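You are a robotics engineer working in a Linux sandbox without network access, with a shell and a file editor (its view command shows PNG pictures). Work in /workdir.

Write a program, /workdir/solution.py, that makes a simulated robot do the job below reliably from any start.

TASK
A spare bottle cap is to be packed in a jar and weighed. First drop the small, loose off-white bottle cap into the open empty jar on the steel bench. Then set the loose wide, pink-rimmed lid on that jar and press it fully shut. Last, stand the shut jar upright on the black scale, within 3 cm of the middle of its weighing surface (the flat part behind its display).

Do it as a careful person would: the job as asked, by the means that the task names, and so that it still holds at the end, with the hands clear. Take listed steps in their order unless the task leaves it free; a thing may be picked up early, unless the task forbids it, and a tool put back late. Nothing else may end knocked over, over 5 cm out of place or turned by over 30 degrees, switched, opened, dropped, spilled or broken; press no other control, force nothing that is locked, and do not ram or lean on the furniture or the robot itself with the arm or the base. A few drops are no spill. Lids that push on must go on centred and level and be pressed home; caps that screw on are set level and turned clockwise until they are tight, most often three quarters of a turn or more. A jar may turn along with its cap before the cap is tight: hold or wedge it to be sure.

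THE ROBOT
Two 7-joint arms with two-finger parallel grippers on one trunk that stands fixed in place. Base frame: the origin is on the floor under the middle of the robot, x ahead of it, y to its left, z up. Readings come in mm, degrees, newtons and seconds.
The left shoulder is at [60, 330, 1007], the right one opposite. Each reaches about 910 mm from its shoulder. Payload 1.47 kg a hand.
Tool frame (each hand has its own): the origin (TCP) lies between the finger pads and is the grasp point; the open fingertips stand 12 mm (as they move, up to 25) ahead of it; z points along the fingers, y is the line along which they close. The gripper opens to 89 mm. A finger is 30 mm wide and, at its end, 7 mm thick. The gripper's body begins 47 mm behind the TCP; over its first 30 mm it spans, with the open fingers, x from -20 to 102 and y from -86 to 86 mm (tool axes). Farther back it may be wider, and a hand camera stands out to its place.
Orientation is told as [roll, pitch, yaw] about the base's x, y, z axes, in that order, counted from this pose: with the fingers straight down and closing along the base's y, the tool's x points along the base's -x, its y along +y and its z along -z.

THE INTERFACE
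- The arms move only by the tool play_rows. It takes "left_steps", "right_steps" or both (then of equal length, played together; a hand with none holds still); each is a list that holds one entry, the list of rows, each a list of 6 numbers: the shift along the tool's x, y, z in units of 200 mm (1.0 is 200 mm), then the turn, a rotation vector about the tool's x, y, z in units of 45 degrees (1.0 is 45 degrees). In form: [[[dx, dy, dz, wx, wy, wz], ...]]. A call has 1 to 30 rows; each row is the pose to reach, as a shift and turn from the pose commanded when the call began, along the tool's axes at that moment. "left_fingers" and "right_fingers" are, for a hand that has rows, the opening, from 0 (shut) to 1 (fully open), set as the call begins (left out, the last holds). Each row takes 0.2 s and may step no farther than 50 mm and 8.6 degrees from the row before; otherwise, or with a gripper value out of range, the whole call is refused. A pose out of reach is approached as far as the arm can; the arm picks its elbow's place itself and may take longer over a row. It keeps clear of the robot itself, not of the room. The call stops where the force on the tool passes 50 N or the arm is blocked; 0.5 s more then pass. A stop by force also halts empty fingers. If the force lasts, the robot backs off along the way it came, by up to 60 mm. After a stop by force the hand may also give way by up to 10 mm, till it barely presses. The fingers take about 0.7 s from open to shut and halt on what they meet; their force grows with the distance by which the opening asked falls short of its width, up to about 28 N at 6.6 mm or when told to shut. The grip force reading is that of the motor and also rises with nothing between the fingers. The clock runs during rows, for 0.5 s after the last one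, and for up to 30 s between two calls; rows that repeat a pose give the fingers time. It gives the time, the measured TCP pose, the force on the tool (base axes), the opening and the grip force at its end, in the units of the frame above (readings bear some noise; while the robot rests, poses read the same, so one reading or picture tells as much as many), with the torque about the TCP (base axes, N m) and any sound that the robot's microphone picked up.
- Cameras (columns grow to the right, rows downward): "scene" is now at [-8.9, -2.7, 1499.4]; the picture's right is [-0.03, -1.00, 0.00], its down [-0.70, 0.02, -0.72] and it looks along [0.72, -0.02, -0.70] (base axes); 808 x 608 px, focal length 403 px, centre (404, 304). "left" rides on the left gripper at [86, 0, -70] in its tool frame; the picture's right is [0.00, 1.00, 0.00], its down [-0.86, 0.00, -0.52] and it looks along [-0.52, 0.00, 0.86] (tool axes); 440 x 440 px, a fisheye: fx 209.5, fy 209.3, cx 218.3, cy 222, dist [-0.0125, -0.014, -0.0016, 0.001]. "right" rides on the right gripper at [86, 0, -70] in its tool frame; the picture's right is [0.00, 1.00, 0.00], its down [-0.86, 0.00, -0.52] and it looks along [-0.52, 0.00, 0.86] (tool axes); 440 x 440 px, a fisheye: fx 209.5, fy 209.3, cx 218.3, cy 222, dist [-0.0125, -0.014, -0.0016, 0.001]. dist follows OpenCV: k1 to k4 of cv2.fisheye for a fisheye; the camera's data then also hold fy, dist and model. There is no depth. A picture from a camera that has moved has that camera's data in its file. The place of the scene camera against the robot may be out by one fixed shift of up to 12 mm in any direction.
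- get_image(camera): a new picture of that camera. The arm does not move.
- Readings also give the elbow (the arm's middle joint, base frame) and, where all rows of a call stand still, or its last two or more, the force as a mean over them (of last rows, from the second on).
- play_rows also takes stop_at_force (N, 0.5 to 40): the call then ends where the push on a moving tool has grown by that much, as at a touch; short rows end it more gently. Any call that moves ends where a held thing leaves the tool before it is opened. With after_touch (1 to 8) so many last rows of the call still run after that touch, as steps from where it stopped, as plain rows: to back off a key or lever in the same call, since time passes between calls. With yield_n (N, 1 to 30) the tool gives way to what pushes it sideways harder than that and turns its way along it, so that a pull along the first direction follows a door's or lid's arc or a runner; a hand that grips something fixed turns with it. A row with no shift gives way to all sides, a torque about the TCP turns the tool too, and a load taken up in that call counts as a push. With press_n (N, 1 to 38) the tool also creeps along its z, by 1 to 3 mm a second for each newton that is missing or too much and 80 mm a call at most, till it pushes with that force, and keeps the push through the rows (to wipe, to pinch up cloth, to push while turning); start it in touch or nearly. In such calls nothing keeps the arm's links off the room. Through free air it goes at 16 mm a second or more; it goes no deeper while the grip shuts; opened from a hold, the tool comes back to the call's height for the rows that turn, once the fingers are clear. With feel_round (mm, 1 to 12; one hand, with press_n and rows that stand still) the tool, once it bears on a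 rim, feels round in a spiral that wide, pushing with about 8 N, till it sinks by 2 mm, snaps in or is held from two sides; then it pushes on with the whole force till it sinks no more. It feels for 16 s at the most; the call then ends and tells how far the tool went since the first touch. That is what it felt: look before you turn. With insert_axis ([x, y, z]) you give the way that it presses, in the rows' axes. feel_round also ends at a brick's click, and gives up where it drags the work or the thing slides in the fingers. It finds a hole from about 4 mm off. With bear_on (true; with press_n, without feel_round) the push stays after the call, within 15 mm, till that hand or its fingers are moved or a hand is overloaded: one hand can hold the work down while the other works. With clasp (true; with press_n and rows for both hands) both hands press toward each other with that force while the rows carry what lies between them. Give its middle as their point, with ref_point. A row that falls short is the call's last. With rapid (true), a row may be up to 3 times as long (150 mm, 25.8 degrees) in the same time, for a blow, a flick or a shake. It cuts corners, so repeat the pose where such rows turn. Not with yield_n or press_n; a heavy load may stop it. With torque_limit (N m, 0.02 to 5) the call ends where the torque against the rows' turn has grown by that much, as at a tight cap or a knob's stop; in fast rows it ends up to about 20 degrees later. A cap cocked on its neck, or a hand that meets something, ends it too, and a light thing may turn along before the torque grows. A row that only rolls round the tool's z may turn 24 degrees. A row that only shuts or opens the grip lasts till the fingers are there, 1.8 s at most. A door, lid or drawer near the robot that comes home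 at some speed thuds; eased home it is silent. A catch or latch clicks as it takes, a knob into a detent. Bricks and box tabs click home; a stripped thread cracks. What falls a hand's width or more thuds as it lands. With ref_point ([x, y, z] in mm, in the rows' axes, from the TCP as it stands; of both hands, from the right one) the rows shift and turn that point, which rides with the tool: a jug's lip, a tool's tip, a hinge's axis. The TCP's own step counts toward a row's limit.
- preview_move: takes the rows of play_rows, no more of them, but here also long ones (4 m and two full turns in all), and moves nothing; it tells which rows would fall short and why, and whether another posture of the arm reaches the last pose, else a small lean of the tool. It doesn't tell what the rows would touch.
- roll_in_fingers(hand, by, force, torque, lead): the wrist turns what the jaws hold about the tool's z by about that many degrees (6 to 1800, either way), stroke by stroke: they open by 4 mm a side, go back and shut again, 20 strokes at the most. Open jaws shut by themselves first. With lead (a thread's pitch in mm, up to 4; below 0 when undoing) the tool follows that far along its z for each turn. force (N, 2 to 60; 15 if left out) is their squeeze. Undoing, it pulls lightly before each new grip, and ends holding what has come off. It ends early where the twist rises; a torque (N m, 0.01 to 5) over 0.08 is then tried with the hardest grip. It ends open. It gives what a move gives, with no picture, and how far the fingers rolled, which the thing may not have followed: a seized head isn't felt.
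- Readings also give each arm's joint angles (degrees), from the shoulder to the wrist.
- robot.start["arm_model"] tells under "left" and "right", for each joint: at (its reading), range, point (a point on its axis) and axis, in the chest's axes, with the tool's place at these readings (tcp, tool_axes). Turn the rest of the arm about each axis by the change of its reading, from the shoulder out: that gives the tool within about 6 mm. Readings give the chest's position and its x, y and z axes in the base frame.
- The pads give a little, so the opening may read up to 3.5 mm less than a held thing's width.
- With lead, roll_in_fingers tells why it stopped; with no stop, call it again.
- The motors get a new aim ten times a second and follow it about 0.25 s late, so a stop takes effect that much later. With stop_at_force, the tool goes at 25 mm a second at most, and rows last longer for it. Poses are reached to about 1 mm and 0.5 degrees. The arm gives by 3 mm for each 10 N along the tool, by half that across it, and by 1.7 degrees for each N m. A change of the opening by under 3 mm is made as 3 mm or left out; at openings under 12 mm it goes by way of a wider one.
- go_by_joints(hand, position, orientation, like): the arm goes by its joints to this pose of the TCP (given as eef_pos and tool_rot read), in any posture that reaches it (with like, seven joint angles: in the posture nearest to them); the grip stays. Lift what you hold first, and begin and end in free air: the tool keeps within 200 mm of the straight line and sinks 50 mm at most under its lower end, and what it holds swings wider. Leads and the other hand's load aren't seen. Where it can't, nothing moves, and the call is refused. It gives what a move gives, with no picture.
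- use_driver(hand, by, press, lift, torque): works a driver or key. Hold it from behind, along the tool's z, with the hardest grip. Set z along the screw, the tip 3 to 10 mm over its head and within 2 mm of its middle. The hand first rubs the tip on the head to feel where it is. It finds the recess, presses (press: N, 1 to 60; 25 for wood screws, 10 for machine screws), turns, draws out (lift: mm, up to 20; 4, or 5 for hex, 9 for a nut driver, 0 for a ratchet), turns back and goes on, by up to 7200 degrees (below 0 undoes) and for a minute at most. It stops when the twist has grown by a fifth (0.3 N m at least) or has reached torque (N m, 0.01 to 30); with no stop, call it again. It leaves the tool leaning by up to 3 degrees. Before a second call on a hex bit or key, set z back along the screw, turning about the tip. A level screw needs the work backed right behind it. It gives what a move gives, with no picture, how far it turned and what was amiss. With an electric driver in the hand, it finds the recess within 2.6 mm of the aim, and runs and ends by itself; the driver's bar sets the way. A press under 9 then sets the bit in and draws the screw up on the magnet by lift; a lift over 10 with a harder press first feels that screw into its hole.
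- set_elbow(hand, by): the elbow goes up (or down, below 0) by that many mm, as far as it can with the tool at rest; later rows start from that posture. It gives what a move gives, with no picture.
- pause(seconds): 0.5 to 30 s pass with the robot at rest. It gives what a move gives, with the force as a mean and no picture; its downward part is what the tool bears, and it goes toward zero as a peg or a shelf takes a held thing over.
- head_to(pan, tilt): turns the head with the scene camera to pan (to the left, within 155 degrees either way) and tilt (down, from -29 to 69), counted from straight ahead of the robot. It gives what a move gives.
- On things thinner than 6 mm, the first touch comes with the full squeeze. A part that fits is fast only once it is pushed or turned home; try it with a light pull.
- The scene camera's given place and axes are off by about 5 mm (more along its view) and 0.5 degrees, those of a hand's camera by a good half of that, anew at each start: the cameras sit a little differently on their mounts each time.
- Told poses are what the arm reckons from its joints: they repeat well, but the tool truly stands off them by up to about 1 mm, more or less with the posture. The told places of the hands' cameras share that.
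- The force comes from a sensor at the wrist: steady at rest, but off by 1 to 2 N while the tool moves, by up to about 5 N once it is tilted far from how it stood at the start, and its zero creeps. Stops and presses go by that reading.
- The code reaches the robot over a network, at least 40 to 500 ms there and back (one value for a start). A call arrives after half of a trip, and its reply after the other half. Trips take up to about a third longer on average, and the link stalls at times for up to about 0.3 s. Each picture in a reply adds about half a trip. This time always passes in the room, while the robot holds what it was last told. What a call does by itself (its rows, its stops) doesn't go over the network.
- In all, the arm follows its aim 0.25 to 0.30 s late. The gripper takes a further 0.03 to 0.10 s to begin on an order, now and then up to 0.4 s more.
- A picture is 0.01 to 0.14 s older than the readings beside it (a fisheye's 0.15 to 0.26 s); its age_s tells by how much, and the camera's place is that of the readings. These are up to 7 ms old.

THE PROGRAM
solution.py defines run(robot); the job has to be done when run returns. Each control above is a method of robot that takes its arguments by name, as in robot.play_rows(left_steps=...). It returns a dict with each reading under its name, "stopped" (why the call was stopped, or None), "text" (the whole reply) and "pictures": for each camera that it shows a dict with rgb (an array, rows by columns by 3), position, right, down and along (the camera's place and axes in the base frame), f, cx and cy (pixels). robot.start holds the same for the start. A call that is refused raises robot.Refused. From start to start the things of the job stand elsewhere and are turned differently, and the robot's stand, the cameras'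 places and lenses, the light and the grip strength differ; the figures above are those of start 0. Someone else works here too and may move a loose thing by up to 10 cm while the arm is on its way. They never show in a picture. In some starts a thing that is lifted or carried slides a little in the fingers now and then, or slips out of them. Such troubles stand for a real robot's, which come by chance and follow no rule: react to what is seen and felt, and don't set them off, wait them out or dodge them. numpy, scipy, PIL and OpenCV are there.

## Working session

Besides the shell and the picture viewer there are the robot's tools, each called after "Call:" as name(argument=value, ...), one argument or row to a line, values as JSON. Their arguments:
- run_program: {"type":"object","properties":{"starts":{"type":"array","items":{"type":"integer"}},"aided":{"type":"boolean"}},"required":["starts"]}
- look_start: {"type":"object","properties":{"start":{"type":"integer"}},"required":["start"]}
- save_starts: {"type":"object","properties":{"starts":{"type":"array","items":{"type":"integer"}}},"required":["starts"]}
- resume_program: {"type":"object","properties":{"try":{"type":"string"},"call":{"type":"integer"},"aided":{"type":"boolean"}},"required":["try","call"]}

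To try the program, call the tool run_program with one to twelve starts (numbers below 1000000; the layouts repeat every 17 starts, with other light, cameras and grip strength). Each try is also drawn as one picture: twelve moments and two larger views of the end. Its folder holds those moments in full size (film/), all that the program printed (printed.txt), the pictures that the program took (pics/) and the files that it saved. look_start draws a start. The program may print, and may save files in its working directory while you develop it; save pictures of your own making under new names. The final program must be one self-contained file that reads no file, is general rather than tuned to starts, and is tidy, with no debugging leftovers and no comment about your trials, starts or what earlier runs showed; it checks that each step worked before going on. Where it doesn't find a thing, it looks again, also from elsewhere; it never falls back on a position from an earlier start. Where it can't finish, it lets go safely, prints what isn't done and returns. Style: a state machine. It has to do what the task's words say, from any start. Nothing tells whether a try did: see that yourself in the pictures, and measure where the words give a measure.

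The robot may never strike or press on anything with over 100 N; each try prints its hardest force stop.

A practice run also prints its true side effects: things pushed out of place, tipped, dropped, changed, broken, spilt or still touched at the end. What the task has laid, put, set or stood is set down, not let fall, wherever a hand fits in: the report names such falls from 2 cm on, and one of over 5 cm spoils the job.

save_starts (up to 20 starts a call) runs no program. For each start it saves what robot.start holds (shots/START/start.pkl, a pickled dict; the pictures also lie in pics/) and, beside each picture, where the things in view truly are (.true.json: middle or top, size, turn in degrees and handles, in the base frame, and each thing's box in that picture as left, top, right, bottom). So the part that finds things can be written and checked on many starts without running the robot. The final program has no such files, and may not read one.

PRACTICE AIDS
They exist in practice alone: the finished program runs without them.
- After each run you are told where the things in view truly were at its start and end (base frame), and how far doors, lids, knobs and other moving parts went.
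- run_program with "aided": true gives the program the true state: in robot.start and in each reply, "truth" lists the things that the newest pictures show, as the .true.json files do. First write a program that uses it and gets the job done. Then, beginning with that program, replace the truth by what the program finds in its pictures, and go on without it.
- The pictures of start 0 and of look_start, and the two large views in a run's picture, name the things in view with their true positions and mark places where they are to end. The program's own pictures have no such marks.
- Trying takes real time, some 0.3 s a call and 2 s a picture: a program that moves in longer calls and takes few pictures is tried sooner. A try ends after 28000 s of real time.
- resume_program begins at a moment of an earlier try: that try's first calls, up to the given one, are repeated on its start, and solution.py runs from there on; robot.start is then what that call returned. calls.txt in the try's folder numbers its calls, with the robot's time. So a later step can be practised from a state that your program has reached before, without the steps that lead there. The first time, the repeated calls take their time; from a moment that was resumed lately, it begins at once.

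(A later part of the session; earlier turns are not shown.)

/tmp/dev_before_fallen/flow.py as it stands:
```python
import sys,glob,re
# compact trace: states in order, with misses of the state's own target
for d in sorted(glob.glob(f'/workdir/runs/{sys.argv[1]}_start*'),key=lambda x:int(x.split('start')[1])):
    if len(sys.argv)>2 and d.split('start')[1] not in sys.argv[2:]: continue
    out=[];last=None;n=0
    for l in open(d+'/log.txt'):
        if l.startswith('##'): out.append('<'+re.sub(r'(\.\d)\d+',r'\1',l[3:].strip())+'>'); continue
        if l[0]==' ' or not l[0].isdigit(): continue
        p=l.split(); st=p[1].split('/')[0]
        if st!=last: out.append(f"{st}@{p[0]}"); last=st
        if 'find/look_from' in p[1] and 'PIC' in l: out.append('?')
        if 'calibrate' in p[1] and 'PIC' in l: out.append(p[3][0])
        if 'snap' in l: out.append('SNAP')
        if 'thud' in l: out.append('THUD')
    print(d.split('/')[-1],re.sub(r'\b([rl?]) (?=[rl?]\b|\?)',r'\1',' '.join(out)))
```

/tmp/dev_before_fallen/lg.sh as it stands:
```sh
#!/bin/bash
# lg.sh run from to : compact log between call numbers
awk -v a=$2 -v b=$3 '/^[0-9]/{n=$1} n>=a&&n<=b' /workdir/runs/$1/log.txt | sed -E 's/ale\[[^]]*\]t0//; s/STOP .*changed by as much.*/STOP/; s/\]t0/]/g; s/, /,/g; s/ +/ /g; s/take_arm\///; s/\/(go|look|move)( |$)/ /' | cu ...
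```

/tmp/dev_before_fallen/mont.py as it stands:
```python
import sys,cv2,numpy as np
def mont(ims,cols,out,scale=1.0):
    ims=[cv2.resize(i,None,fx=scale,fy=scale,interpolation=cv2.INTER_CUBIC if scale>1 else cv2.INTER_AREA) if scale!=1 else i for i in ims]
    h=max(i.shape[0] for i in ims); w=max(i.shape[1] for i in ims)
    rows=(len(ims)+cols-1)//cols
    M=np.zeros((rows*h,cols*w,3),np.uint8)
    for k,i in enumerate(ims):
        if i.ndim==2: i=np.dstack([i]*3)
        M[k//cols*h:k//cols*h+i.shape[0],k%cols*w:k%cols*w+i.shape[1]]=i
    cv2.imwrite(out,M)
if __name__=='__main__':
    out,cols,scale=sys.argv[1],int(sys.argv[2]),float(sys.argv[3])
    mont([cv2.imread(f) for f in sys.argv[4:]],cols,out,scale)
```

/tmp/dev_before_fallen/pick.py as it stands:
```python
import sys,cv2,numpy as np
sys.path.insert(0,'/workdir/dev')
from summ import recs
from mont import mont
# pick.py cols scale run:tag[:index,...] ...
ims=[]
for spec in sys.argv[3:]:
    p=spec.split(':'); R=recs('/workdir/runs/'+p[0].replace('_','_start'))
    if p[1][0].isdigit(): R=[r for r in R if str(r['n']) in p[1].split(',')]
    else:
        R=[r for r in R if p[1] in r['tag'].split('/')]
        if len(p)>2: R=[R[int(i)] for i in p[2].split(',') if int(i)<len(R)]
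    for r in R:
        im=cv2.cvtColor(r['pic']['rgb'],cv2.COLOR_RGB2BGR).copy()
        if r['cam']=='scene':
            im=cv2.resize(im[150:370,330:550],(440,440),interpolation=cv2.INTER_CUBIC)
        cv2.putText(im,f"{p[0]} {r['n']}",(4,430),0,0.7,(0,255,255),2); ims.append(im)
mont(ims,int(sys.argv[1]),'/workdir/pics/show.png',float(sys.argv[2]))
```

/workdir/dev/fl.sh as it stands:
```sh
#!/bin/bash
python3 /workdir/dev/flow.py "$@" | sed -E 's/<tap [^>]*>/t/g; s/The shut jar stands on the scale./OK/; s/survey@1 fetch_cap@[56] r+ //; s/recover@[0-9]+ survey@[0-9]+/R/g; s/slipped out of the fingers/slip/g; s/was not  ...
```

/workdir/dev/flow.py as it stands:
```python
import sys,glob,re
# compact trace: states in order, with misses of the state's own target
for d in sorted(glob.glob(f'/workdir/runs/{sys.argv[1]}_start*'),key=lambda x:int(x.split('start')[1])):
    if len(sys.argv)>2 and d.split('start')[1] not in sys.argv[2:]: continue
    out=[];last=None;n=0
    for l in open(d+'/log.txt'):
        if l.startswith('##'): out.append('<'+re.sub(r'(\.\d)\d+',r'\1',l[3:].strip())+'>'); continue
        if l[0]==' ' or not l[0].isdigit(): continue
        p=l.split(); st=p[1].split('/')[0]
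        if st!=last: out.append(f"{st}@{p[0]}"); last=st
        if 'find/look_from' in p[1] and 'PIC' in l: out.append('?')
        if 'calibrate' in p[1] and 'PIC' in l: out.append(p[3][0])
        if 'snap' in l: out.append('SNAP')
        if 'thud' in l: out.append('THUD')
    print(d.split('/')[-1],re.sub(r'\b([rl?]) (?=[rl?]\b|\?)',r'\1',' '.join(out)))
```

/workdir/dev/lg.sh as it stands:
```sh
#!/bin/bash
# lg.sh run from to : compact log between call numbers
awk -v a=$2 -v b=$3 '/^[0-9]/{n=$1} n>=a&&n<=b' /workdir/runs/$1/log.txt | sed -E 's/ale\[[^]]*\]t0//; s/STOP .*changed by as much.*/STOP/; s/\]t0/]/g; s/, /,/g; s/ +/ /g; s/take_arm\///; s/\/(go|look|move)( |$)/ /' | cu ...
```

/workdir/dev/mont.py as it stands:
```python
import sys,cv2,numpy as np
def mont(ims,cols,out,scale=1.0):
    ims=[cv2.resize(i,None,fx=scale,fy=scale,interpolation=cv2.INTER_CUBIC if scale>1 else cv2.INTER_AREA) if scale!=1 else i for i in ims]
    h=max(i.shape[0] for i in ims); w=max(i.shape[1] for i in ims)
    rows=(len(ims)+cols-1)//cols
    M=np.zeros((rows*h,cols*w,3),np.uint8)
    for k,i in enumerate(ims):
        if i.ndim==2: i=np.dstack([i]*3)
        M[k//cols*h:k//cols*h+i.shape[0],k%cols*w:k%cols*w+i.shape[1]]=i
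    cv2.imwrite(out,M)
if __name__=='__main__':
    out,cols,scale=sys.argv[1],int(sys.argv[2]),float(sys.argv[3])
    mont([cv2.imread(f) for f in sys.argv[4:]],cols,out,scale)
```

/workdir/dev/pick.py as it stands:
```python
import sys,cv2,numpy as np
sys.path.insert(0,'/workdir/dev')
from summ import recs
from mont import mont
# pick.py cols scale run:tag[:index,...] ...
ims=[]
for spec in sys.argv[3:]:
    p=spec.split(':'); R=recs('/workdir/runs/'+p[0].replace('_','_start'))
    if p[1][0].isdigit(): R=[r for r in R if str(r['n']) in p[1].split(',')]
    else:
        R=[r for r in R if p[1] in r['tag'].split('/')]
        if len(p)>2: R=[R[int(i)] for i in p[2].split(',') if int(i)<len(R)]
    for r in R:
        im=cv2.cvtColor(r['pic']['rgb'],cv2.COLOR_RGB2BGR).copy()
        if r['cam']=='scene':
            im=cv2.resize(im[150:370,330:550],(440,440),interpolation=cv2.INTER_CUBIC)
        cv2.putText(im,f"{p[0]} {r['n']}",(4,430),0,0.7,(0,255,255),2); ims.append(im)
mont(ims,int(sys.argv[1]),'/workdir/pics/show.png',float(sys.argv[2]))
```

Call:
run_program(
  starts=[132,133,134,135,137,138],
  aided=true,
)

```text
start 132: the program ran to its end; ended at 345 s after 261 calls; force stops 0; side effects: none; picture: runs/018_start132/film.png
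truly, at the start (base frame, mm): aloe gel cap middle [571.0, -160.0, 889.0], turned 180.0 degrees; used cream jar middle [613.0, 69.0, 905.0], turned 69.0 degrees; kitchen scale pan top [667.0, 240.0, 898.0], turned -90.0 degrees; lid middle [639.0, -270.0, 1081.0], turned -85.0 degrees; aloe gel flip lid middle [571.0, -160.0, 902.0], turned to -0.0 degrees (shut 0.0, open 150.0); lid middle [581.0, -60.0, 885.0], turned 180.0 degrees; mouthwash bottle middle [639.0, -270.0, 986.0], turned -85.0 degrees; kitchen scale tare button middle [563.0, 185.0, 899.0], slid to -0.0 (shut 0.0, open 2.0); shampoo bottle flip lid middle [771.0, -180.0, 1080.0], turned to -0.0 degrees (shut 0.0, open 150.0); shampoo bottle middle [771.0, -180.0, 977.0], turned -180.0 degrees
truly, at the end (base frame, mm): used cream jar middle [668.0, 242.0, 923.0], turned 94.0 degrees; kitchen scale pan top [667.0, 240.0, 898.0], turned -90.0 degrees; lid middle [639.0, -270.0, 1081.0], turned -85.0 degrees; mouthwash bottle middle [639.0, -270.0, 986.0], turned -85.0 degrees; kitchen scale tare button middle [563.0, 185.0, 899.0], slid to -0.0 (shut 0.0, open 2.0)
truly, parts that move: aloe gel flip lid turns from 0 (shut) to 150 (open) degrees: -0 at the start, -0 to -0 on the way, -0 at the end; kitchen scale tare button slides from 0 (shut) to 2 (open) mm: -0 at the start, -0 to -0 on the way, -0 at the end; shampoo bottle flip lid turns from 0 (shut) to 150 (open) degrees: -0 at the start, -0 to -0 on the way, -0 at the end; right bench drawer slides from 0 (shut) to 360 (open) mm: 0 at the start, 0 to 0 on the way, 0 at the end; middle bench drawer slides from 0 (shut) to 360 (open) mm: 0 at the start, 0 to 0 on the way, 0 at the end; left bench drawer slides from 0 (shut) to 360 (open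) mm: 0 at the start, 0 to 0 on the way, 0 at the end

start 133: the program ran to its end; ended at 778 s after 592 calls; force stops 0; side effects: none; picture: runs/018_start133/film.png
truly, at the start (base frame, mm): aloe gel cap middle [570.0, -238.0, 889.0], turned 180.0 degrees; used cream jar middle [628.0, -9.0, 905.0], turned -48.0 degrees; kitchen scale pan top [666.0, 162.0, 898.0], turned -90.0 degrees; kitchen scale tare button middle [562.0, 107.0, 899.0], slid to -0.0 (shut 0.0, open 2.0); lid middle [638.0, -348.0, 1081.0], turned -85.0 degrees; aloe gel flip lid middle [570.0, -238.0, 902.0], turned to -0.0 degrees (shut 0.0, open 150.0); kitchen scale middle [648.0, 162.0, 889.0], turned -90.0 degrees; lid middle [580.0, -138.0, 885.0], turned 180.0 degrees; mouthwash bottle middle [638.0, -348.0, 986.0], turned -85.0 degrees
truly, at the end (base frame, mm): used cream jar middle [628.0, -9.0, 905.0], turned -48.0 degrees; kitchen scale pan top [666.0, 162.0, 898.0], turned -90.0 degrees; lid middle [638.0, -348.0, 1081.0], turned -85.0 degrees; mouthwash bottle middle [638.0, -348.0, 986.0], turned -85.0 degrees; stacking box middle [678.0, 532.0, 970.0], turned -90.0 degrees
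truly, parts that move: kitchen scale tare button slides from 0 (shut) to 2 (open) mm: -0 at the start, -0 to -0 on the way, -0 at the end; aloe gel flip lid turns from 0 (shut) to 150 (open) degrees: -0 at the start, -0 to -0 on the way, -0 at the end; shampoo bottle flip lid turns from 0 (shut) to 150 (open) degrees: -0 at the start, -0 to -0 on the way, -0 at the end; right bench drawer slides from 0 (shut) to 360 (open) mm: 0 at the start, 0 to 0 on the way, 0 at the end; middle bench drawer slides from 0 (shut) to 360 (open) mm: 0 at the start, 0 to 0 on the way, 0 at the end

start 134: the program ran to its end; ended at 903 s after 559 calls; force stops 0; side effects: none; picture: runs/018_start134/film.png
truly, at the start (base frame, mm): aloe gel cap middle [570.0, -177.0, 889.0], turned 180.0 degrees; used cream jar middle [591.0, 64.0, 905.0], turned 82.0 degrees; kitchen scale pan top [666.0, 223.0, 898.0], turned -90.0 degrees; aloe gel flip lid middle [570.0, -177.0, 902.0], turned to -0.0 degrees (shut 0.0, open 150.0); lid middle [638.0, -287.0, 1081.0], turned -85.0 degrees; lid middle [580.0, -77.0, 885.0], turned 180.0 degrees; mouthwash bottle middle [638.0, -287.0, 986.0], turned -85.0 degrees; kitchen scale tare button middle [562.0, 168.0, 899.0], slid to -0.0 (shut 0.0, open 2.0); shampoo bottle middle [770.0, -197.0, 977.0], turned -180.0 degrees
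truly, at the end (base frame, mm): used cream jar middle [591.0, 64.0, 905.0], turned 82.0 degrees; kitchen scale pan top [666.0, 223.0, 898.0], turned -90.0 degrees; lid middle [638.0, -287.0, 1081.0], turned -85.0 degrees; mouthwash bottle middle [638.0, -287.0, 986.0], turned -85.0 degrees; kitchen scale tare button middle [562.0, 168.0, 899.0], slid to -0.0 (shut 0.0, open 2.0)
truly, parts that move: aloe gel flip lid turns from 0 (shut) to 150 (open) degrees: -0 at the start, -0 to -0 on the way, -0 at the end; kitchen scale tare button slides from 0 (shut) to 2 (open) mm: -0 at the start, -0 to -0 on the way, -0 at the end; shampoo bottle flip lid turns from 0 (shut) to 150 (open) degrees: -0 at the start, -0 to -0 on the way, -0 at the end; right bench drawer slides from 0 (shut) to 360 (open) mm: 0 at the start, 0 to 0 on the way, 0 at the end; middle bench drawer slides from 0 (shut) to 360 (open) mm: 0 at the start, 0 to 0 on the way, 0 at the end

start 135: the program ran to its end; ended at 423 s after 224 calls; force stops 0; side effects: none; picture: runs/018_start135/film.png
truly, at the start (base frame, mm): aloe gel cap middle [570.0, -300.0, 889.0], turned 180.0 degrees; used cream jar middle [633.0, -87.0, 905.0], turned 43.0 degrees; kitchen scale pan top [666.0, 100.0, 898.0], turned -90.0 degrees; kitchen scale tare button middle [562.0, 45.0, 899.0], slid to -0.0 (shut 0.0, open 2.0); kitchen scale middle [648.0, 100.0, 889.0], turned -90.0 degrees; lid middle [638.0, -410.0, 1081.0], turned -85.0 degrees; lid middle [580.0, -200.0, 885.0], turned 180.0 degrees; aloe gel flip lid middle [570.0, -300.0, 902.0], turned to -0.0 degrees (shut 0.0, open 150.0)
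truly, at the end (base frame, mm): aloe gel cap middle [573.0, -172.0, 899.0], turned -89.0 degrees; used cream jar middle [599.0, -59.0, 905.0], turned 35.0 degrees; kitchen scale pan top [666.0, 100.0, 898.0], turned -90.0 degrees; lid middle [638.0, -410.0, 1081.0], turned -85.0 degrees; mouthwash bottle middle [638.0, -410.0, 986.0], turned -85.0 degrees; stacking box middle [678.0, 470.0, 970.0], turned -90.0 degrees; aloe gel flip lid middle [573.0, -172.0, 912.0], turned to -0.0 degrees (shut 0.0, open 150.0); lid middle [580.0, -200.0, 885.0], turned 180.0 degrees
truly, parts that move: kitchen scale tare button slides from 0 (shut) to 2 (open) mm: -0 at the start, -0 to -0 on the way, -0 at the end; aloe gel flip lid turns from 0 (shut) to 150 (open) degrees: -0 at the start, -0 to -0 on the way, -0 at the end; shampoo bottle flip lid turns from 0 (shut) to 150 (open) degrees: -0 at the start, -0 to -0 on the way, -0 at the end; right bench drawer slides from 0 (shut) to 360 (open) mm: 0 at the start, 0 to 0 on the way, 0 at the end; middle bench drawer slides from 0 (shut) to 360 (open) mm: 0 at the start, 0 to 0 on the way, 0 at the end

start 137: the program ran to its end; ended at 366 s after 230 calls; force stops 1, the hardest at 70 N; side effects: none; picture: runs/018_start137/film.png
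truly, at the start (base frame, mm): aloe gel cap middle [570.0, -260.0, 889.0], turned 180.0 degrees; used cream jar middle [585.0, -23.0, 905.0], turned -134.0 degrees; kitchen scale pan top [666.0, 140.0, 898.0], turned -90.0 degrees; kitchen scale tare button middle [562.0, 85.0, 899.0], slid to -0.0 (shut 0.0, open 2.0); lid middle [638.0, -370.0, 1081.0], turned -85.0 degrees; aloe gel flip lid middle [570.0, -260.0, 902.0], turned to -0.0 degrees (shut 0.0, open 150.0); kitchen scale middle [648.0, 140.0, 889.0], turned -90.0 degrees; lid middle [580.0, -160.0, 885.0], turned 180.0 degrees; mouthwash bottle middle [638.0, -370.0, 986.0], turned -85.0 degrees
truly, at the end (base frame, mm): used cream jar middle [668.0, 137.0, 923.0], turned -43.0 degrees; kitchen scale pan top [666.0, 140.0, 898.0], turned -90.0 degrees; lid middle [638.0, -370.0, 1081.0], turned -85.0 degrees; mouthwash bottle middle [638.0, -370.0, 986.0], turned -85.0 degrees; stacking box middle [678.0, 510.0, 970.0], turned -90.0 degrees
truly, parts that move: kitchen scale tare button slides from 0 (shut) to 2 (open) mm: -0 at the start, -0 to -0 on the way, -0 at the end; aloe gel flip lid turns from 0 (shut) to 150 (open) degrees: -0 at the start, -0 to -0 on the way, -0 at the end; shampoo bottle flip lid turns from 0 (shut) to 150 (open) degrees: -0 at the start, -0 to -0 on the way, -0 at the end; right bench drawer slides from 0 (shut) to 360 (open) mm: 0 at the start, 0 to 0 on the way, 0 at the end; middle bench drawer slides from 0 (shut) to 360 (open) mm: 0 at the start, 0 to 0 on the way, 0 at the end

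start 138: the program ran to its end; ended at 638 s after 445 calls; force stops 0; side effects: none; picture: runs/018_start138/film.png
truly, at the start (base frame, mm): aloe gel cap middle [570.0, -289.0, 889.0], turned 180.0 degrees; used cream jar middle [618.0, -31.0, 905.0], turned -109.0 degrees; kitchen scale pan top [666.0, 111.0, 898.0], turned -90.0 degrees; kitchen scale tare button middle [562.0, 56.0, 899.0], slid to -0.0 (shut 0.0, open 2.0); kitchen scale middle [648.0, 111.0, 889.0], turned -90.0 degrees; lid middle [638.0, -399.0, 1081.0], turned -85.0 degrees; lid middle [580.0, -189.0, 885.0], turned 180.0 degrees; mouthwash bottle middle [638.0, -399.0, 986.0], turned -85.0 degrees
truly, at the end (base frame, mm): used cream jar middle [618.0, -31.0, 905.0], turned -109.0 degrees; kitchen scale pan top [666.0, 111.0, 898.0], turned -90.0 degrees; lid middle [638.0, -399.0, 1081.0], turned -85.0 degrees; mouthwash bottle middle [638.0, -399.0, 986.0], turned -85.0 degrees; stacking box middle [678.0, 481.0, 970.0], turned -90.0 degrees
truly, parts that move: kitchen scale tare button slides from 0 (shut) to 2 (open) mm: -0 at the start, -0 to -0 on the way, -0 at the end; aloe gel flip lid turns from 0 (shut) to 150 (open) degrees: -0 at the start, -0 to -0 on the way, -0 at the end; shampoo bottle flip lid turns from 0 (shut) to 150 (open) degrees: -0 at the start, -0 to -0 on the way, -0 at the end; right bench drawer slides from 0 (shut) to 360 (open) mm: 0 at the start, 0 to 0 on the way, 0 at the end; middle bench drawer slides from 0 (shut) to 360 (open) mm: 0 at the start, 0 to 0 on the way, 0 at the end
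```

```bash
cd /workdir; W=1000 dev/fl.sh 018
```

```text
018_132 <INJECT cap [701 -42 941]> <cap slip> find_fallen@43 <fallen cap 3 0.8 [703.2 -33.2 893.3] -9 -3.0> <right hand has no room to work there> R fetch_cap@57 lllllll <left hand has no room to work there> move_jar@77 survey@90 fetch_cap@95 fetch_lid@125 seat_lid@136 <INJECT lid [617 -31 945]> <lid slip> find_fallen@146 survey@148 fetch_lid@153 seat_lid@165 t t t t t t SNAP fetch_jar@209 set_jar@220 <INJECT shut jar [634 124 916]> <shut jar slip> find_fallen@228 survey@230 fetch_jar@235 set_jar@247 survey@257 <OK> <t 344.6 calls 261>
018_133 <INJECT cap [639 -64 943]> <cap slip> find_fallen@41 <fallen cap 4 0.6 [ 666 -118.2 894.1] 9 -6.0> take_fallen_cap@49 fetch_lid@70 seat_lid@81 <INJECT lid [638 -60 945]> <lid slip> find_fallen@91 <fallen lid 4 0.7 [636.8 -45.1 914.1] 99 62.0> set_upright@99 survey@117 fetch_lid@122 llllllllllllllllll <left camera's pictures of the lid do not agree> <left hand has no free way> <left hand has no free way> move_jar@165 llllllllllllllllll <left camera's pictures of the lid do not agree> <left hand has no free way> <left hand has no free way> <left hand has no free way> <left hand has no free way> <left hand has no free way> <left hand has no free way> <left hand has no free way> <left hand has no free way> <left hand has no free way> <left hand has no free way> <left hand has no free way> move_jar@234 <left hand did not get where it was sent> R <left hand did not get where it was sent> R fetch_lid@247 seat_lid@259 t t t t t t t t t t t t t t t t t t t t t t t t t t t t t t t t t t 
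018_134 <INJECT cap [615 -7 942]> <cap slip> find_fallen@41 <fallen cap 4 0.7 [624.2 -4.4 892.5] -9 0.0> take_fallen_cap@49 fetch_lid@70 seat_lid@81 <INJECT lid [607 13 945]> <lid slip> find_fallen@91 <fallen lid 3 0.7 [599 28.1 915.4] 111 65.0> set_upright@97 survey@115 fetch_lid@133 ll? l? l? l <lid nf> find_fallen@145 <fallen lid 3 0.7 [602.7 -36.3 894.1] 153 14.0> set_upright@151 survey@165 fetch_lid@170 llllllllllllllllll <left camera's pictures of the lid do not agree> R fetch_lid@212 seat_lid@224 t t t t t t t t t t t t t t t t t t t t t t t t t t t t t t t t t t t t t t t t t t t t t t t t t t t t t t t t t t t t finish@547 <Not done: pressing the lid shut; standing the jar on the scale> <t 902.4 calls 559>
018_135 <INJECT cap [ 582 -169 941]> <cap slip> find_fallen@44 <fallen cap 4 0.3 [ 487.7 -147.5 895.5] 180 90.0> survey@52 <cap was not felt in the jar> find_fallen@69 <fallen cap 4 0.3 [517.7 18.8 896.7] 177 96.0> survey@77 lllll <cap was not felt in the jar> find_fallen@103 <fallen cap 3 0.4 [ 693.3 -378.7 894.1] 9 6.0> take_fallen_cap@109 <right hand has no room to work there> move_jar@116 survey@129 <cap was not felt in the jar> R <cap was not felt in the jar> R <cap was not felt in the jar> find_fallen@180 <fallen cap 3 0.3 [ 742.2 -322.2 895.5] -3 90.0> survey@186 <cap was not felt in the jar> R <cap was not felt in the jar> finish@220 <Not done: dropping the cap into the jar; pressing the lid shut; standing the jar on the scale> <t 422.9 calls 224>
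018_137 <INJECT cap [600 -95 940]> <cap slip> find_fallen@40 <fallen cap 4 0.7 [584 -85.2 893.3] -9 3.0> take_fallen_cap@48 fetch_lid@69 seat_lid@80 <INJECT lid [596 -75 945]> <lid slip> find_fallen@90 <fallen lid 4 0.7 [586.1 -59.1 915 ] 99 65.0> set_upright@98 <left hand did not get where it was sent> R fetch_lid@128 seat_lid@140 t SNAP fetch_jar@161 lllllll set_jar@189 <INJECT shut jar [608 9 909]> <shut jar slip> find_fallen@197 survey@199 fetch_jar@204 set_jar@216 survey@226 <OK> <t 365.3 calls 230>
018_138 <cap slip> find_fallen@36 <fallen cap 4 0.7 [ 662.5 -133.3 892.5] -9 0.0> take_fallen_cap@44 <INJECT cap [630 -86 944]> <cap slip> find_fallen@60 <fallen cap 4 0.7 [630.4 -85.1 892.5] -9 0.0> take_fallen_cap@68 fetch_lid@89 seat_lid@100 <INJECT lid [629 -83 946]> <lid slip> find_fallen@110 <fallen lid 4 0.7 [629.4 -68.7 913.9] 105 59.0> set_upright@118 survey@136 fetch_lid@154 ll? l? l? l <lid nf> find_fallen@166 <fallen lid 3 0.8 [ 539.6 -121 893.9] 141 14.0> set_upright@172 survey@186 fetch_lid@193 ll? l? l? l <lid nf> find_fallen@206 <fallen lid 3 0.8 [ 549.4 -110.4 893.9] 135 14.0> set_upright@212 survey@226 fetch_lid@231 ll? l? l? l <lid nf> find_fallen@244 <fallen lid 3 0.8 [ 551.8 -110.8 893.9] 135 14.0> set_upright@250 survey@264 fetch_lid@269 seat_lid@281 t t t t t t t t t t t t t t t t t t t t fetch_lid@392 <weight 0.2> <weight -0.0> seat_lid@403 t fetch_lid@417 <weight 0.3> <weight 0.4> seat_lid@428 t finish@441 <Not done: pressing the lid shut; standing the jar on t
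```

```bash
cd /workdir; dev/lg.sh 018_start137 97 112 200; dev/lg.sh 018_start134 96 114 200;  python3 dev/pick.py 4 0.72 018_134:92,94 018_134:set_upright:0,1 018_134:fetch_lid:3 018_134:set_upright:3,4 018_134:tap:3
```

```text
97 find_fallen/look_from PIC right cap[594,-20,893] lid[587,-60,914]t65 jar[585,-23,905] 
 saw jar[584.7 -22.1] missed ['lid'] l-0.01 l0.09 l0.15 j0.59 j0.59
## fallen lid 4 0.74 [586.1 -59.1 915. ] 99 65.0
98 set_upright/enter/leave/go/_play t158.2 r [419.8,-21.9,1139.9] [0.1,0.0,10.7] F[-0.1,0.0,-0.1] g88.7 
99 set_upright/enter/leave/park t161.2 r [329.5,-400.6,1199.6] [0.0,0.0,-40.1] F[0.0,0.1,0.0] g88.7 
100 set_upright/enter/leave/park t162.2 r [329.7,-400.1,1199.6] [-0.1,0.0,-40.1] F[0.1,0.3,0.0] g88.7 
101 set_upright/enter/move/_play t166.4 l [419.2,-58.0,1140.5] [0.0,-0.1,-17.1] F[-0.1,0.0,0.1] g88.7 
102 set_upright/go/_play t171.1 l [585.9,-58.1,981.0] [0.0,-0.1,98.7] F[-0.2,0.1,0.1] g88.7 
103 set_upright/descend/move/_play t172.3 l [585.9,-58.1,981.2] [0.0,-0.1,98.7] F[-0.2,0.0,0.2] g88.7 
104 set_upright/descend/lower/_play t176.2 l [585.9,-58.5,920.8] [0.1,-0.1,98.7] F[-0.2,-0.1,0.1] g88.7 
105 set_upright/lift/grip/set_gap/_play t178.1 l [586.0,-58.5,921.2] [0.0,-0.1,99.1] F[-0.3,0.1,0.3] g70.9 
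106 set_upright/lift/rise/move/_play t179.2 l [585.2,-58.0,935.2] [0.0,-0.1,99.1] F[-0.1,0.0,0.1] g70.9 
107 set_upright/lift PIC left cap[594,-20,893] lid[586,-60,928]t65 jar[585,-23,905] 
 load [10.5 -1.7 4.3] lean 115.4 foot [588.6 -68.1 930.9] tilt 115.3
 saw missed ['jar'] j0.33
108 set_upright/rise/move/_play t181.1 l [585.6,-58.8,960.0] [0.0,-0.1,99.1] F[-0.1,0.0,0.1] g70.9 
109 set_upright/carry/go/_play t186.1 l [691.2,-39.6,938.6] [-2.5,-49.9,-10.5] F[-0.4,0.9,18.8] g70.9 
## SET_UPRIGHT: the left hand did not get where it was sent
110 recover/let_go PIC left cap[589,-18,893]t1 lid[695,-41,932]t115 jar[581,-19,904] 
 load [10.5 -1.7 4.3] lean 115.4 foot [687.3 -40.8 927.9] tilt None
 saw missed ['jar'] l0.01 l0.01 l0.01 l0.01 j0.13
111 recover/let_go/carry/go/_play t190.8 l [581.2,-54.1,1015.2] [177.8,-64.1,163.0] F[-4.8,3.4,9.5] g70.9 STOP d): the force on the tool passed its limit at 70 N (the readings are from after the stop)
112 recover/let_go/set_down/lower/_play t192.2 l [580.8,-53.4,1015.6] [177.9,-63.8,163.2] F[-0.3,0.3,1.1] g70.9 STOP
96 find_fallen/look_from PIC right cap[584,62,893] lid[599,27,914]t66 jar[590,64,905] 
 saw jar[590.6 63.4] missed ['lid'] l0.04 l0.10 l0.21 j0.46 j0.46
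## fallen lid 3 0.79 [599. 28.1 915.4] 111 65.0
97 set_upright/enter/leave/go/_play t178.9 r [420.1,-2.8,1140.8] [0.1,0.2,12.3] F[-0.1,0.4,0.0] g88.8 
98 set_upright/enter/leave/park t182.3 r [329.4,-399.5,1200.6] [0.1,0.0,-40.1] F[-0.1,0.4,0.1] g88.8 
99 set_upright/enter/leave/park t183.6 r [330.4,-399.5,1200.4] [0.0,0.0,-40.0] F[-0.2,0.3,0.1] g88.8 
100 set_upright/enter/move/_play t186.8 l [420.3,27.7,1140.3] [0.1,0.2,-9.9] F[0.0,0.8,0.0] g88.8 
101 set_upright/go/_play t191.9 l [599.1,28.3,981.2] [0.1,-0.1,110.9] F[0.1,0.5,0.0] g88.8 
102 set_upright/descend/move/_play t193.3 l [599.1,28.2,981.5] [0.1,-0.1,110.9] F[0.1,0.4,0.0] g88.8 
103 set_upright/descend/lower/_play t197.5 l [599.1,28.1,921.3] [0.1,-0.1,110.9] F[0.0,0.3,0.0] g88.8 
104 set_upright/lift/grip/set_gap/_play t199.5 l [599.1,28.0,921.5] [0.1,-0.1,110.9] F[0.0,0.4,0.0] g70.7 
105 set_upright/lift/rise/move/_play t200.9 l [598.7,27.7,935.6] [0.1,-0.1,110.9] F[0.3,0.5,-0.3] g70.7 
106 set_upright/lift PIC left cap[584,62,893] lid[599,27,929]t65 jar[590,64,905] 
 load [10.9 -0.4 1.8] lean 115.4 foot [603. 17.7 933.7] tilt 115.3
 saw missed ['jar'] j0.30
107 set_upright/rise/move/_play t203.5 l [599.1,28.0,960.7] [0.1,-0.1,110.9] F[0.1,0.1,-0.2] g70.7 
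108 set_upright/carry/go/_play t208.8 l [625.1,-41.6,925.3] [0.1,-52.1,-15.3] F[-1.8,-0.3,-0.2] g70.7 
109 set_upright/set_down/lower/_play t211.9 l [625.2,-41.5,918.3] [0.0,-52.2,-15.3] F[-1.6,-0.5,0.4] g70.7 STOP
110 set_upright/set_down PIC left cap[584,62,893] lid[630,-43,914]t117 jar[590,64,905] 
 load [11.4 0.3 2. ] lean 115.4 foot [620.1 -39.8 908.1] tilt 62.9
111 set_upright/set_down/lower/_play t214.5 l [625.2,-41.5,918.3] [0.0,-52.2,-15.2] F[-1.3,-0.8,0.7] g70.7 STOP
112 set_upright/set_down PIC left cap[584,62,893] lid[630,-43,914]t118 jar[590,64,905] 
 load [11.4 0.2 2.1] lean 115.4 foot [620.1 -39.9 908. ] tilt 62.9
113 set_upright/set_down/set_gap/_play t216.8 l [625.0,-41.4,918.0] [0.0,-52.2,-15.3] F[-1.6,-0.5,-0.6] g88.8 
114 set_upright/set_down/rise/move/_play t218.4 l [624.9,-41.3,938.3] [0.0,-52.2,-15.3] F[-1.6,-0.3,0.0] g88.8 
```

View /workdir/pics/show.png

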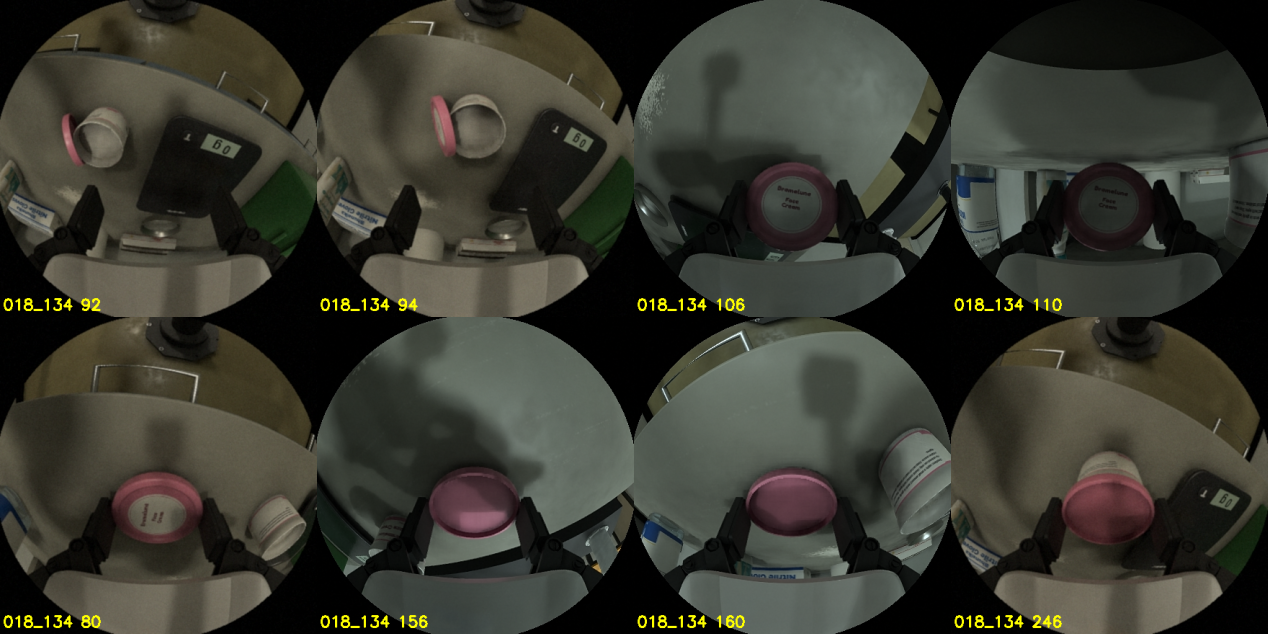

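```bash
cd /workdir/dev; wc -l p*.py; cat build.sh; cat p1_head.py
```

```text
  191 p1_head.py
  442 p2_vision.py
  239 p3_motion.py
  691 p4_job.py
   18 pick.py
 1581 total
#!/bin/bash
# build.sh final | rec
cd /workdir
cat dev/p1_head.py dev/p2_vision.py dev/p3_motion.py dev/p4_job.py > dev/final.py
if [ "$1" = final ]; then cp dev/final.py solution.py; else cat dev/final.py dev/rec.py $2 > solution.py; fi
python3 -m py_compile solution.py && wc -l solution.py
"""Pack a bottle cap into a jar, press the lid on and stand the jar on the scale.

Lengths are in mm, angles in degrees, forces in N; places are in the base frame.
"""
from collections import Counter
from dataclasses import dataclass
from enum import Enum, auto

import cv2
import numpy as np
from scipy import ndimage, optimize, special
from scipy.spatial.transform import Rotation

# Sizes of the workplace and of the things on it.
BENCH_HEIGHT = 880.0                        # nominal; the fingers feel the true height
WORK_MIDDLE, WORK_RADIUS = (640.0, -40.0), 480.0
WORK_DEPTH = (430.0, 880.0)
CAP_RADIUS, CAP_TOP_RADIUS, CAP_HEIGHT = 15.5, 14.2, 25.0
JAR_RADIUS, RIM_RADIUS, JAR_HEIGHT = 32.0, 31.1, 49.0
LID_RADIUS, LID_HEIGHT = 36.0, 9.5
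LABEL_RADIUS, LABEL_HEIGHT = 22.5, 7.4      # the white disc on the lid
SEATED_FOOT, SHUT_FOOT = 44.5, 43.4         # the lid's underside above the jar's
JAR_WEIGHT = 0.9
SCALE_HALF, SCALE_HEIGHT = (110.0, 85.0), 18.0
PAN_OFFSET = 18.0                           # from the scale's middle, away from its display
SIZES = {"cap": (CAP_RADIUS, CAP_HEIGHT), "jar": (JAR_RADIUS, JAR_HEIGHT),
         "lid": (LID_RADIUS, LID_HEIGHT), "shut jar": (LID_RADIUS, SHUT_FOOT + LID_HEIGHT)}

# Finding things.
MOVED_BY = 135.0                            # how far from its last place a thing is sought
LEAST_LIKENESS = {"cap": (0.56, 0.7), "jar": (0.52, 0.5), "lid": (0.55, 0.55)}    # close, far
FALLEN_TILTS = {"cap": (0.0, 90.0), "lid": (20.0, 35.0, 50.0, 65.0), "shut jar": (15.0, 30.0, 45.0, 82.0)}
CYLINDERS = {"cap": [("detail", CAP_RADIUS - 0.5, 0.0, CAP_HEIGHT)],     # channel, radius, foot, height
             "lid": [("pink", LID_RADIUS, 0.0, LID_HEIGHT)],
             "shut jar": [("pink", LID_RADIUS, SHUT_FOOT, LID_HEIGHT), ("detail", RIM_RADIUS, 0.0, SHUT_FOOT)]}
FINE_GRAIN = 1.3                            # mm a pixel, up to which circles are measured

# The robot.
OPEN_GAP = 88.8
SHOULDERS = {"left": np.array([60.0, 330.0, 1007.0]),
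             "right": np.array([60.0, -330.0, 1007.0])}
MOUNT_PLAY = (2.5, 2.5, 5.0, 0.3, 0.3, 0.3)  # how far a hand's camera usually sits off
ARM_SPAN = 632.0                            # shoulder to wrist, with the elbow still bent
HAND_BOXES = [((-38, 38), (-55, 55), (-150, -47)), ((60, 102), (-22, 22), (-130, -47)),
              ((-70, -38), (-22, 22), (-150, -95)), ((-55, 55), (-55, 55), (-260, -150))]
FINGERS_DOWN = np.diag([-1.0, 1.0, -1.0])
UP = np.array([0.0, 0.0, 1.0])

# Taking things.
LEANS = range(0, 31, 3)                     # leaning the fingers outward lengthens the reach
MOST_LEAN = {"cap": 30, "jar": 27, "lid": 18}
SWINGS = (18.0, 40.0, 62.0, 85.0, 108.0, 130.0, 152.0)      # turns within the wrist's range
CAP_GRIP, JAR_GRIP = 10.0, 28.0             # the fingertips' height above a thing's underside
SLIDE_ROOM = 8.0                            # extra height for a load, which may slide down
EASY_PLACE = np.array([600.0, -20.0])       # both arms reach it with the fingers upright


class Trouble(Exception):
    """A step did not work as planned."""


class NoRoom(Trouble):
    """The hand cannot get at a place."""


class Lost(Trouble):
    """A thing is not where, or not as, it should be; it may have fallen over."""

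    def __init__(self, name, how):
        super().__init__(f"the {name} {how}")
        self.name = name


# ---------------------------------------------------------------- geometry

def at(xy, z):
    return np.array([xy[0], xy[1], z], float)


def distance(a, b):
    """Distance of two places, seen from above."""
    return float(np.hypot(a[0] - b[0], a[1] - b[1]))


def unit(vectors):
    return vectors / (np.linalg.norm(vectors, axis=-1, keepdims=True) + 1e-9)


def heading(angle):
    angle = np.radians(angle)
    return np.stack([np.cos(angle), np.sin(angle)], -1)


def around(count):
    """Evenly spread directions in the plane."""
    return heading(np.arange(count) * 360.0 / count)


def grid(middle, radius, spacing):
    """Evenly spaced places within a circle."""
    ticks = np.arange(-(radius // spacing), radius // spacing + 1) * spacing
    shifts = np.stack(np.meshgrid(ticks, ticks), -1).reshape(-1, 2)
    return np.asarray(middle)[:2] + shifts[np.linalg.norm(shifts, axis=1) <= radius]


def turn(vector):
    return Rotation.from_rotvec(vector, degrees=True).as_matrix()


def turn_between(a, b):
    """The rotation vector, in the axes a, that takes them to the axes b."""
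    return Rotation.from_matrix(a.T @ b).as_rotvec(degrees=True)


def tool_axes(yaw, lean=0.0):
    """The hand turned by yaw, its fingers leaning away from its camera."""
    return turn([0, 0, yaw]) @ turn([0, -lean, 0]) @ FINGERS_DOWN


def tilted_up(yaw, tilt):
    """The axis of a thing that a hand at this yaw sets upright by leaning as much as it tilts."""
    return -tool_axes(yaw, tilt)[:, 2]


def tip_length(gap):
    """How far the fingertips stand ahead of the TCP; they swing on links."""
    return np.sqrt(55.0 ** 2 - (35.5 - (OPEN_GAP - gap) / 2) ** 2) - 30.0


def tip_depth(axes, gap):
    """How far the lowest corner of the fingertips lies under the TCP."""
    return -axes[2, 2] * tip_length(gap) + 15.0 * abs(axes[2, 0])


def grip_place(xy, tips, axes, gap, pinch=3.0):
    """The TCP with the tips at height `tips` and the pads, `pinch` up, over xy."""
    pads = axes[:2, 2] * (tip_length(gap) - pinch)
    return at(np.asarray(xy)[:2] - pads, tips + tip_depth(axes, gap))


def finger_boxes(gap):
    """The fingers as boxes (x, y and z ranges) in the tool's frame."""
    tip, inner = tip_length(gap), gap / 2
    parts = ((7, (tip - 10, tip)), (15, (tip - 55, tip - 10)), (42, (-90, -42)))
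    return [((-15, 15), (side * inner, side * (inner + width)), z)
            for side in (-1, 1) for width, z in parts]


def box_points(box, spacing):
    ticks = [np.linspace(a, b, int(abs(b - a) // spacing) + 2) for a, b in box]
    return np.stack(np.meshgrid(*ticks), -1).reshape(-1, 3)


@dataclass
class Prism:
    """An upright body: a rectangle, or a point, widened by `radius`."""
    xy: np.ndarray
    radius: float
    foot: float
    top: float
    half: tuple = (0.0, 0.0)
    yaw: float = 0.0

    def sides(self):
        return heading([self.yaw, self.yaw + 90])

    def gap_to(self, points):
        local = (points[..., :2] - self.xy) @ self.sides().T
        return np.linalg.norm(np.maximum(np.abs(local) - self.half, 0), axis=-1) - self.radius

    def corners(self):
        ways = heading(np.arange(10.0, 360.0, 20.0))
        ring = self.xy + (np.sign(ways) * self.half + ways * self.radius) @ self.sides()
        return np.array([at(xy, z) for xy in ring for z in (self.foot, self.top)])


@dataclass
class Disc:
    """A circle in space; the z of its axes stands on its plane."""
    middle: np.ndarray
    radius: float
    axes: np.ndarray

    def tilt(self):
        return float(np.degrees(np.arccos(np.clip(self.axes[2, 2], -1, 1))))


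def level_disc(middle, radius):
    return Disc(middle, radius, np.eye(3))
```

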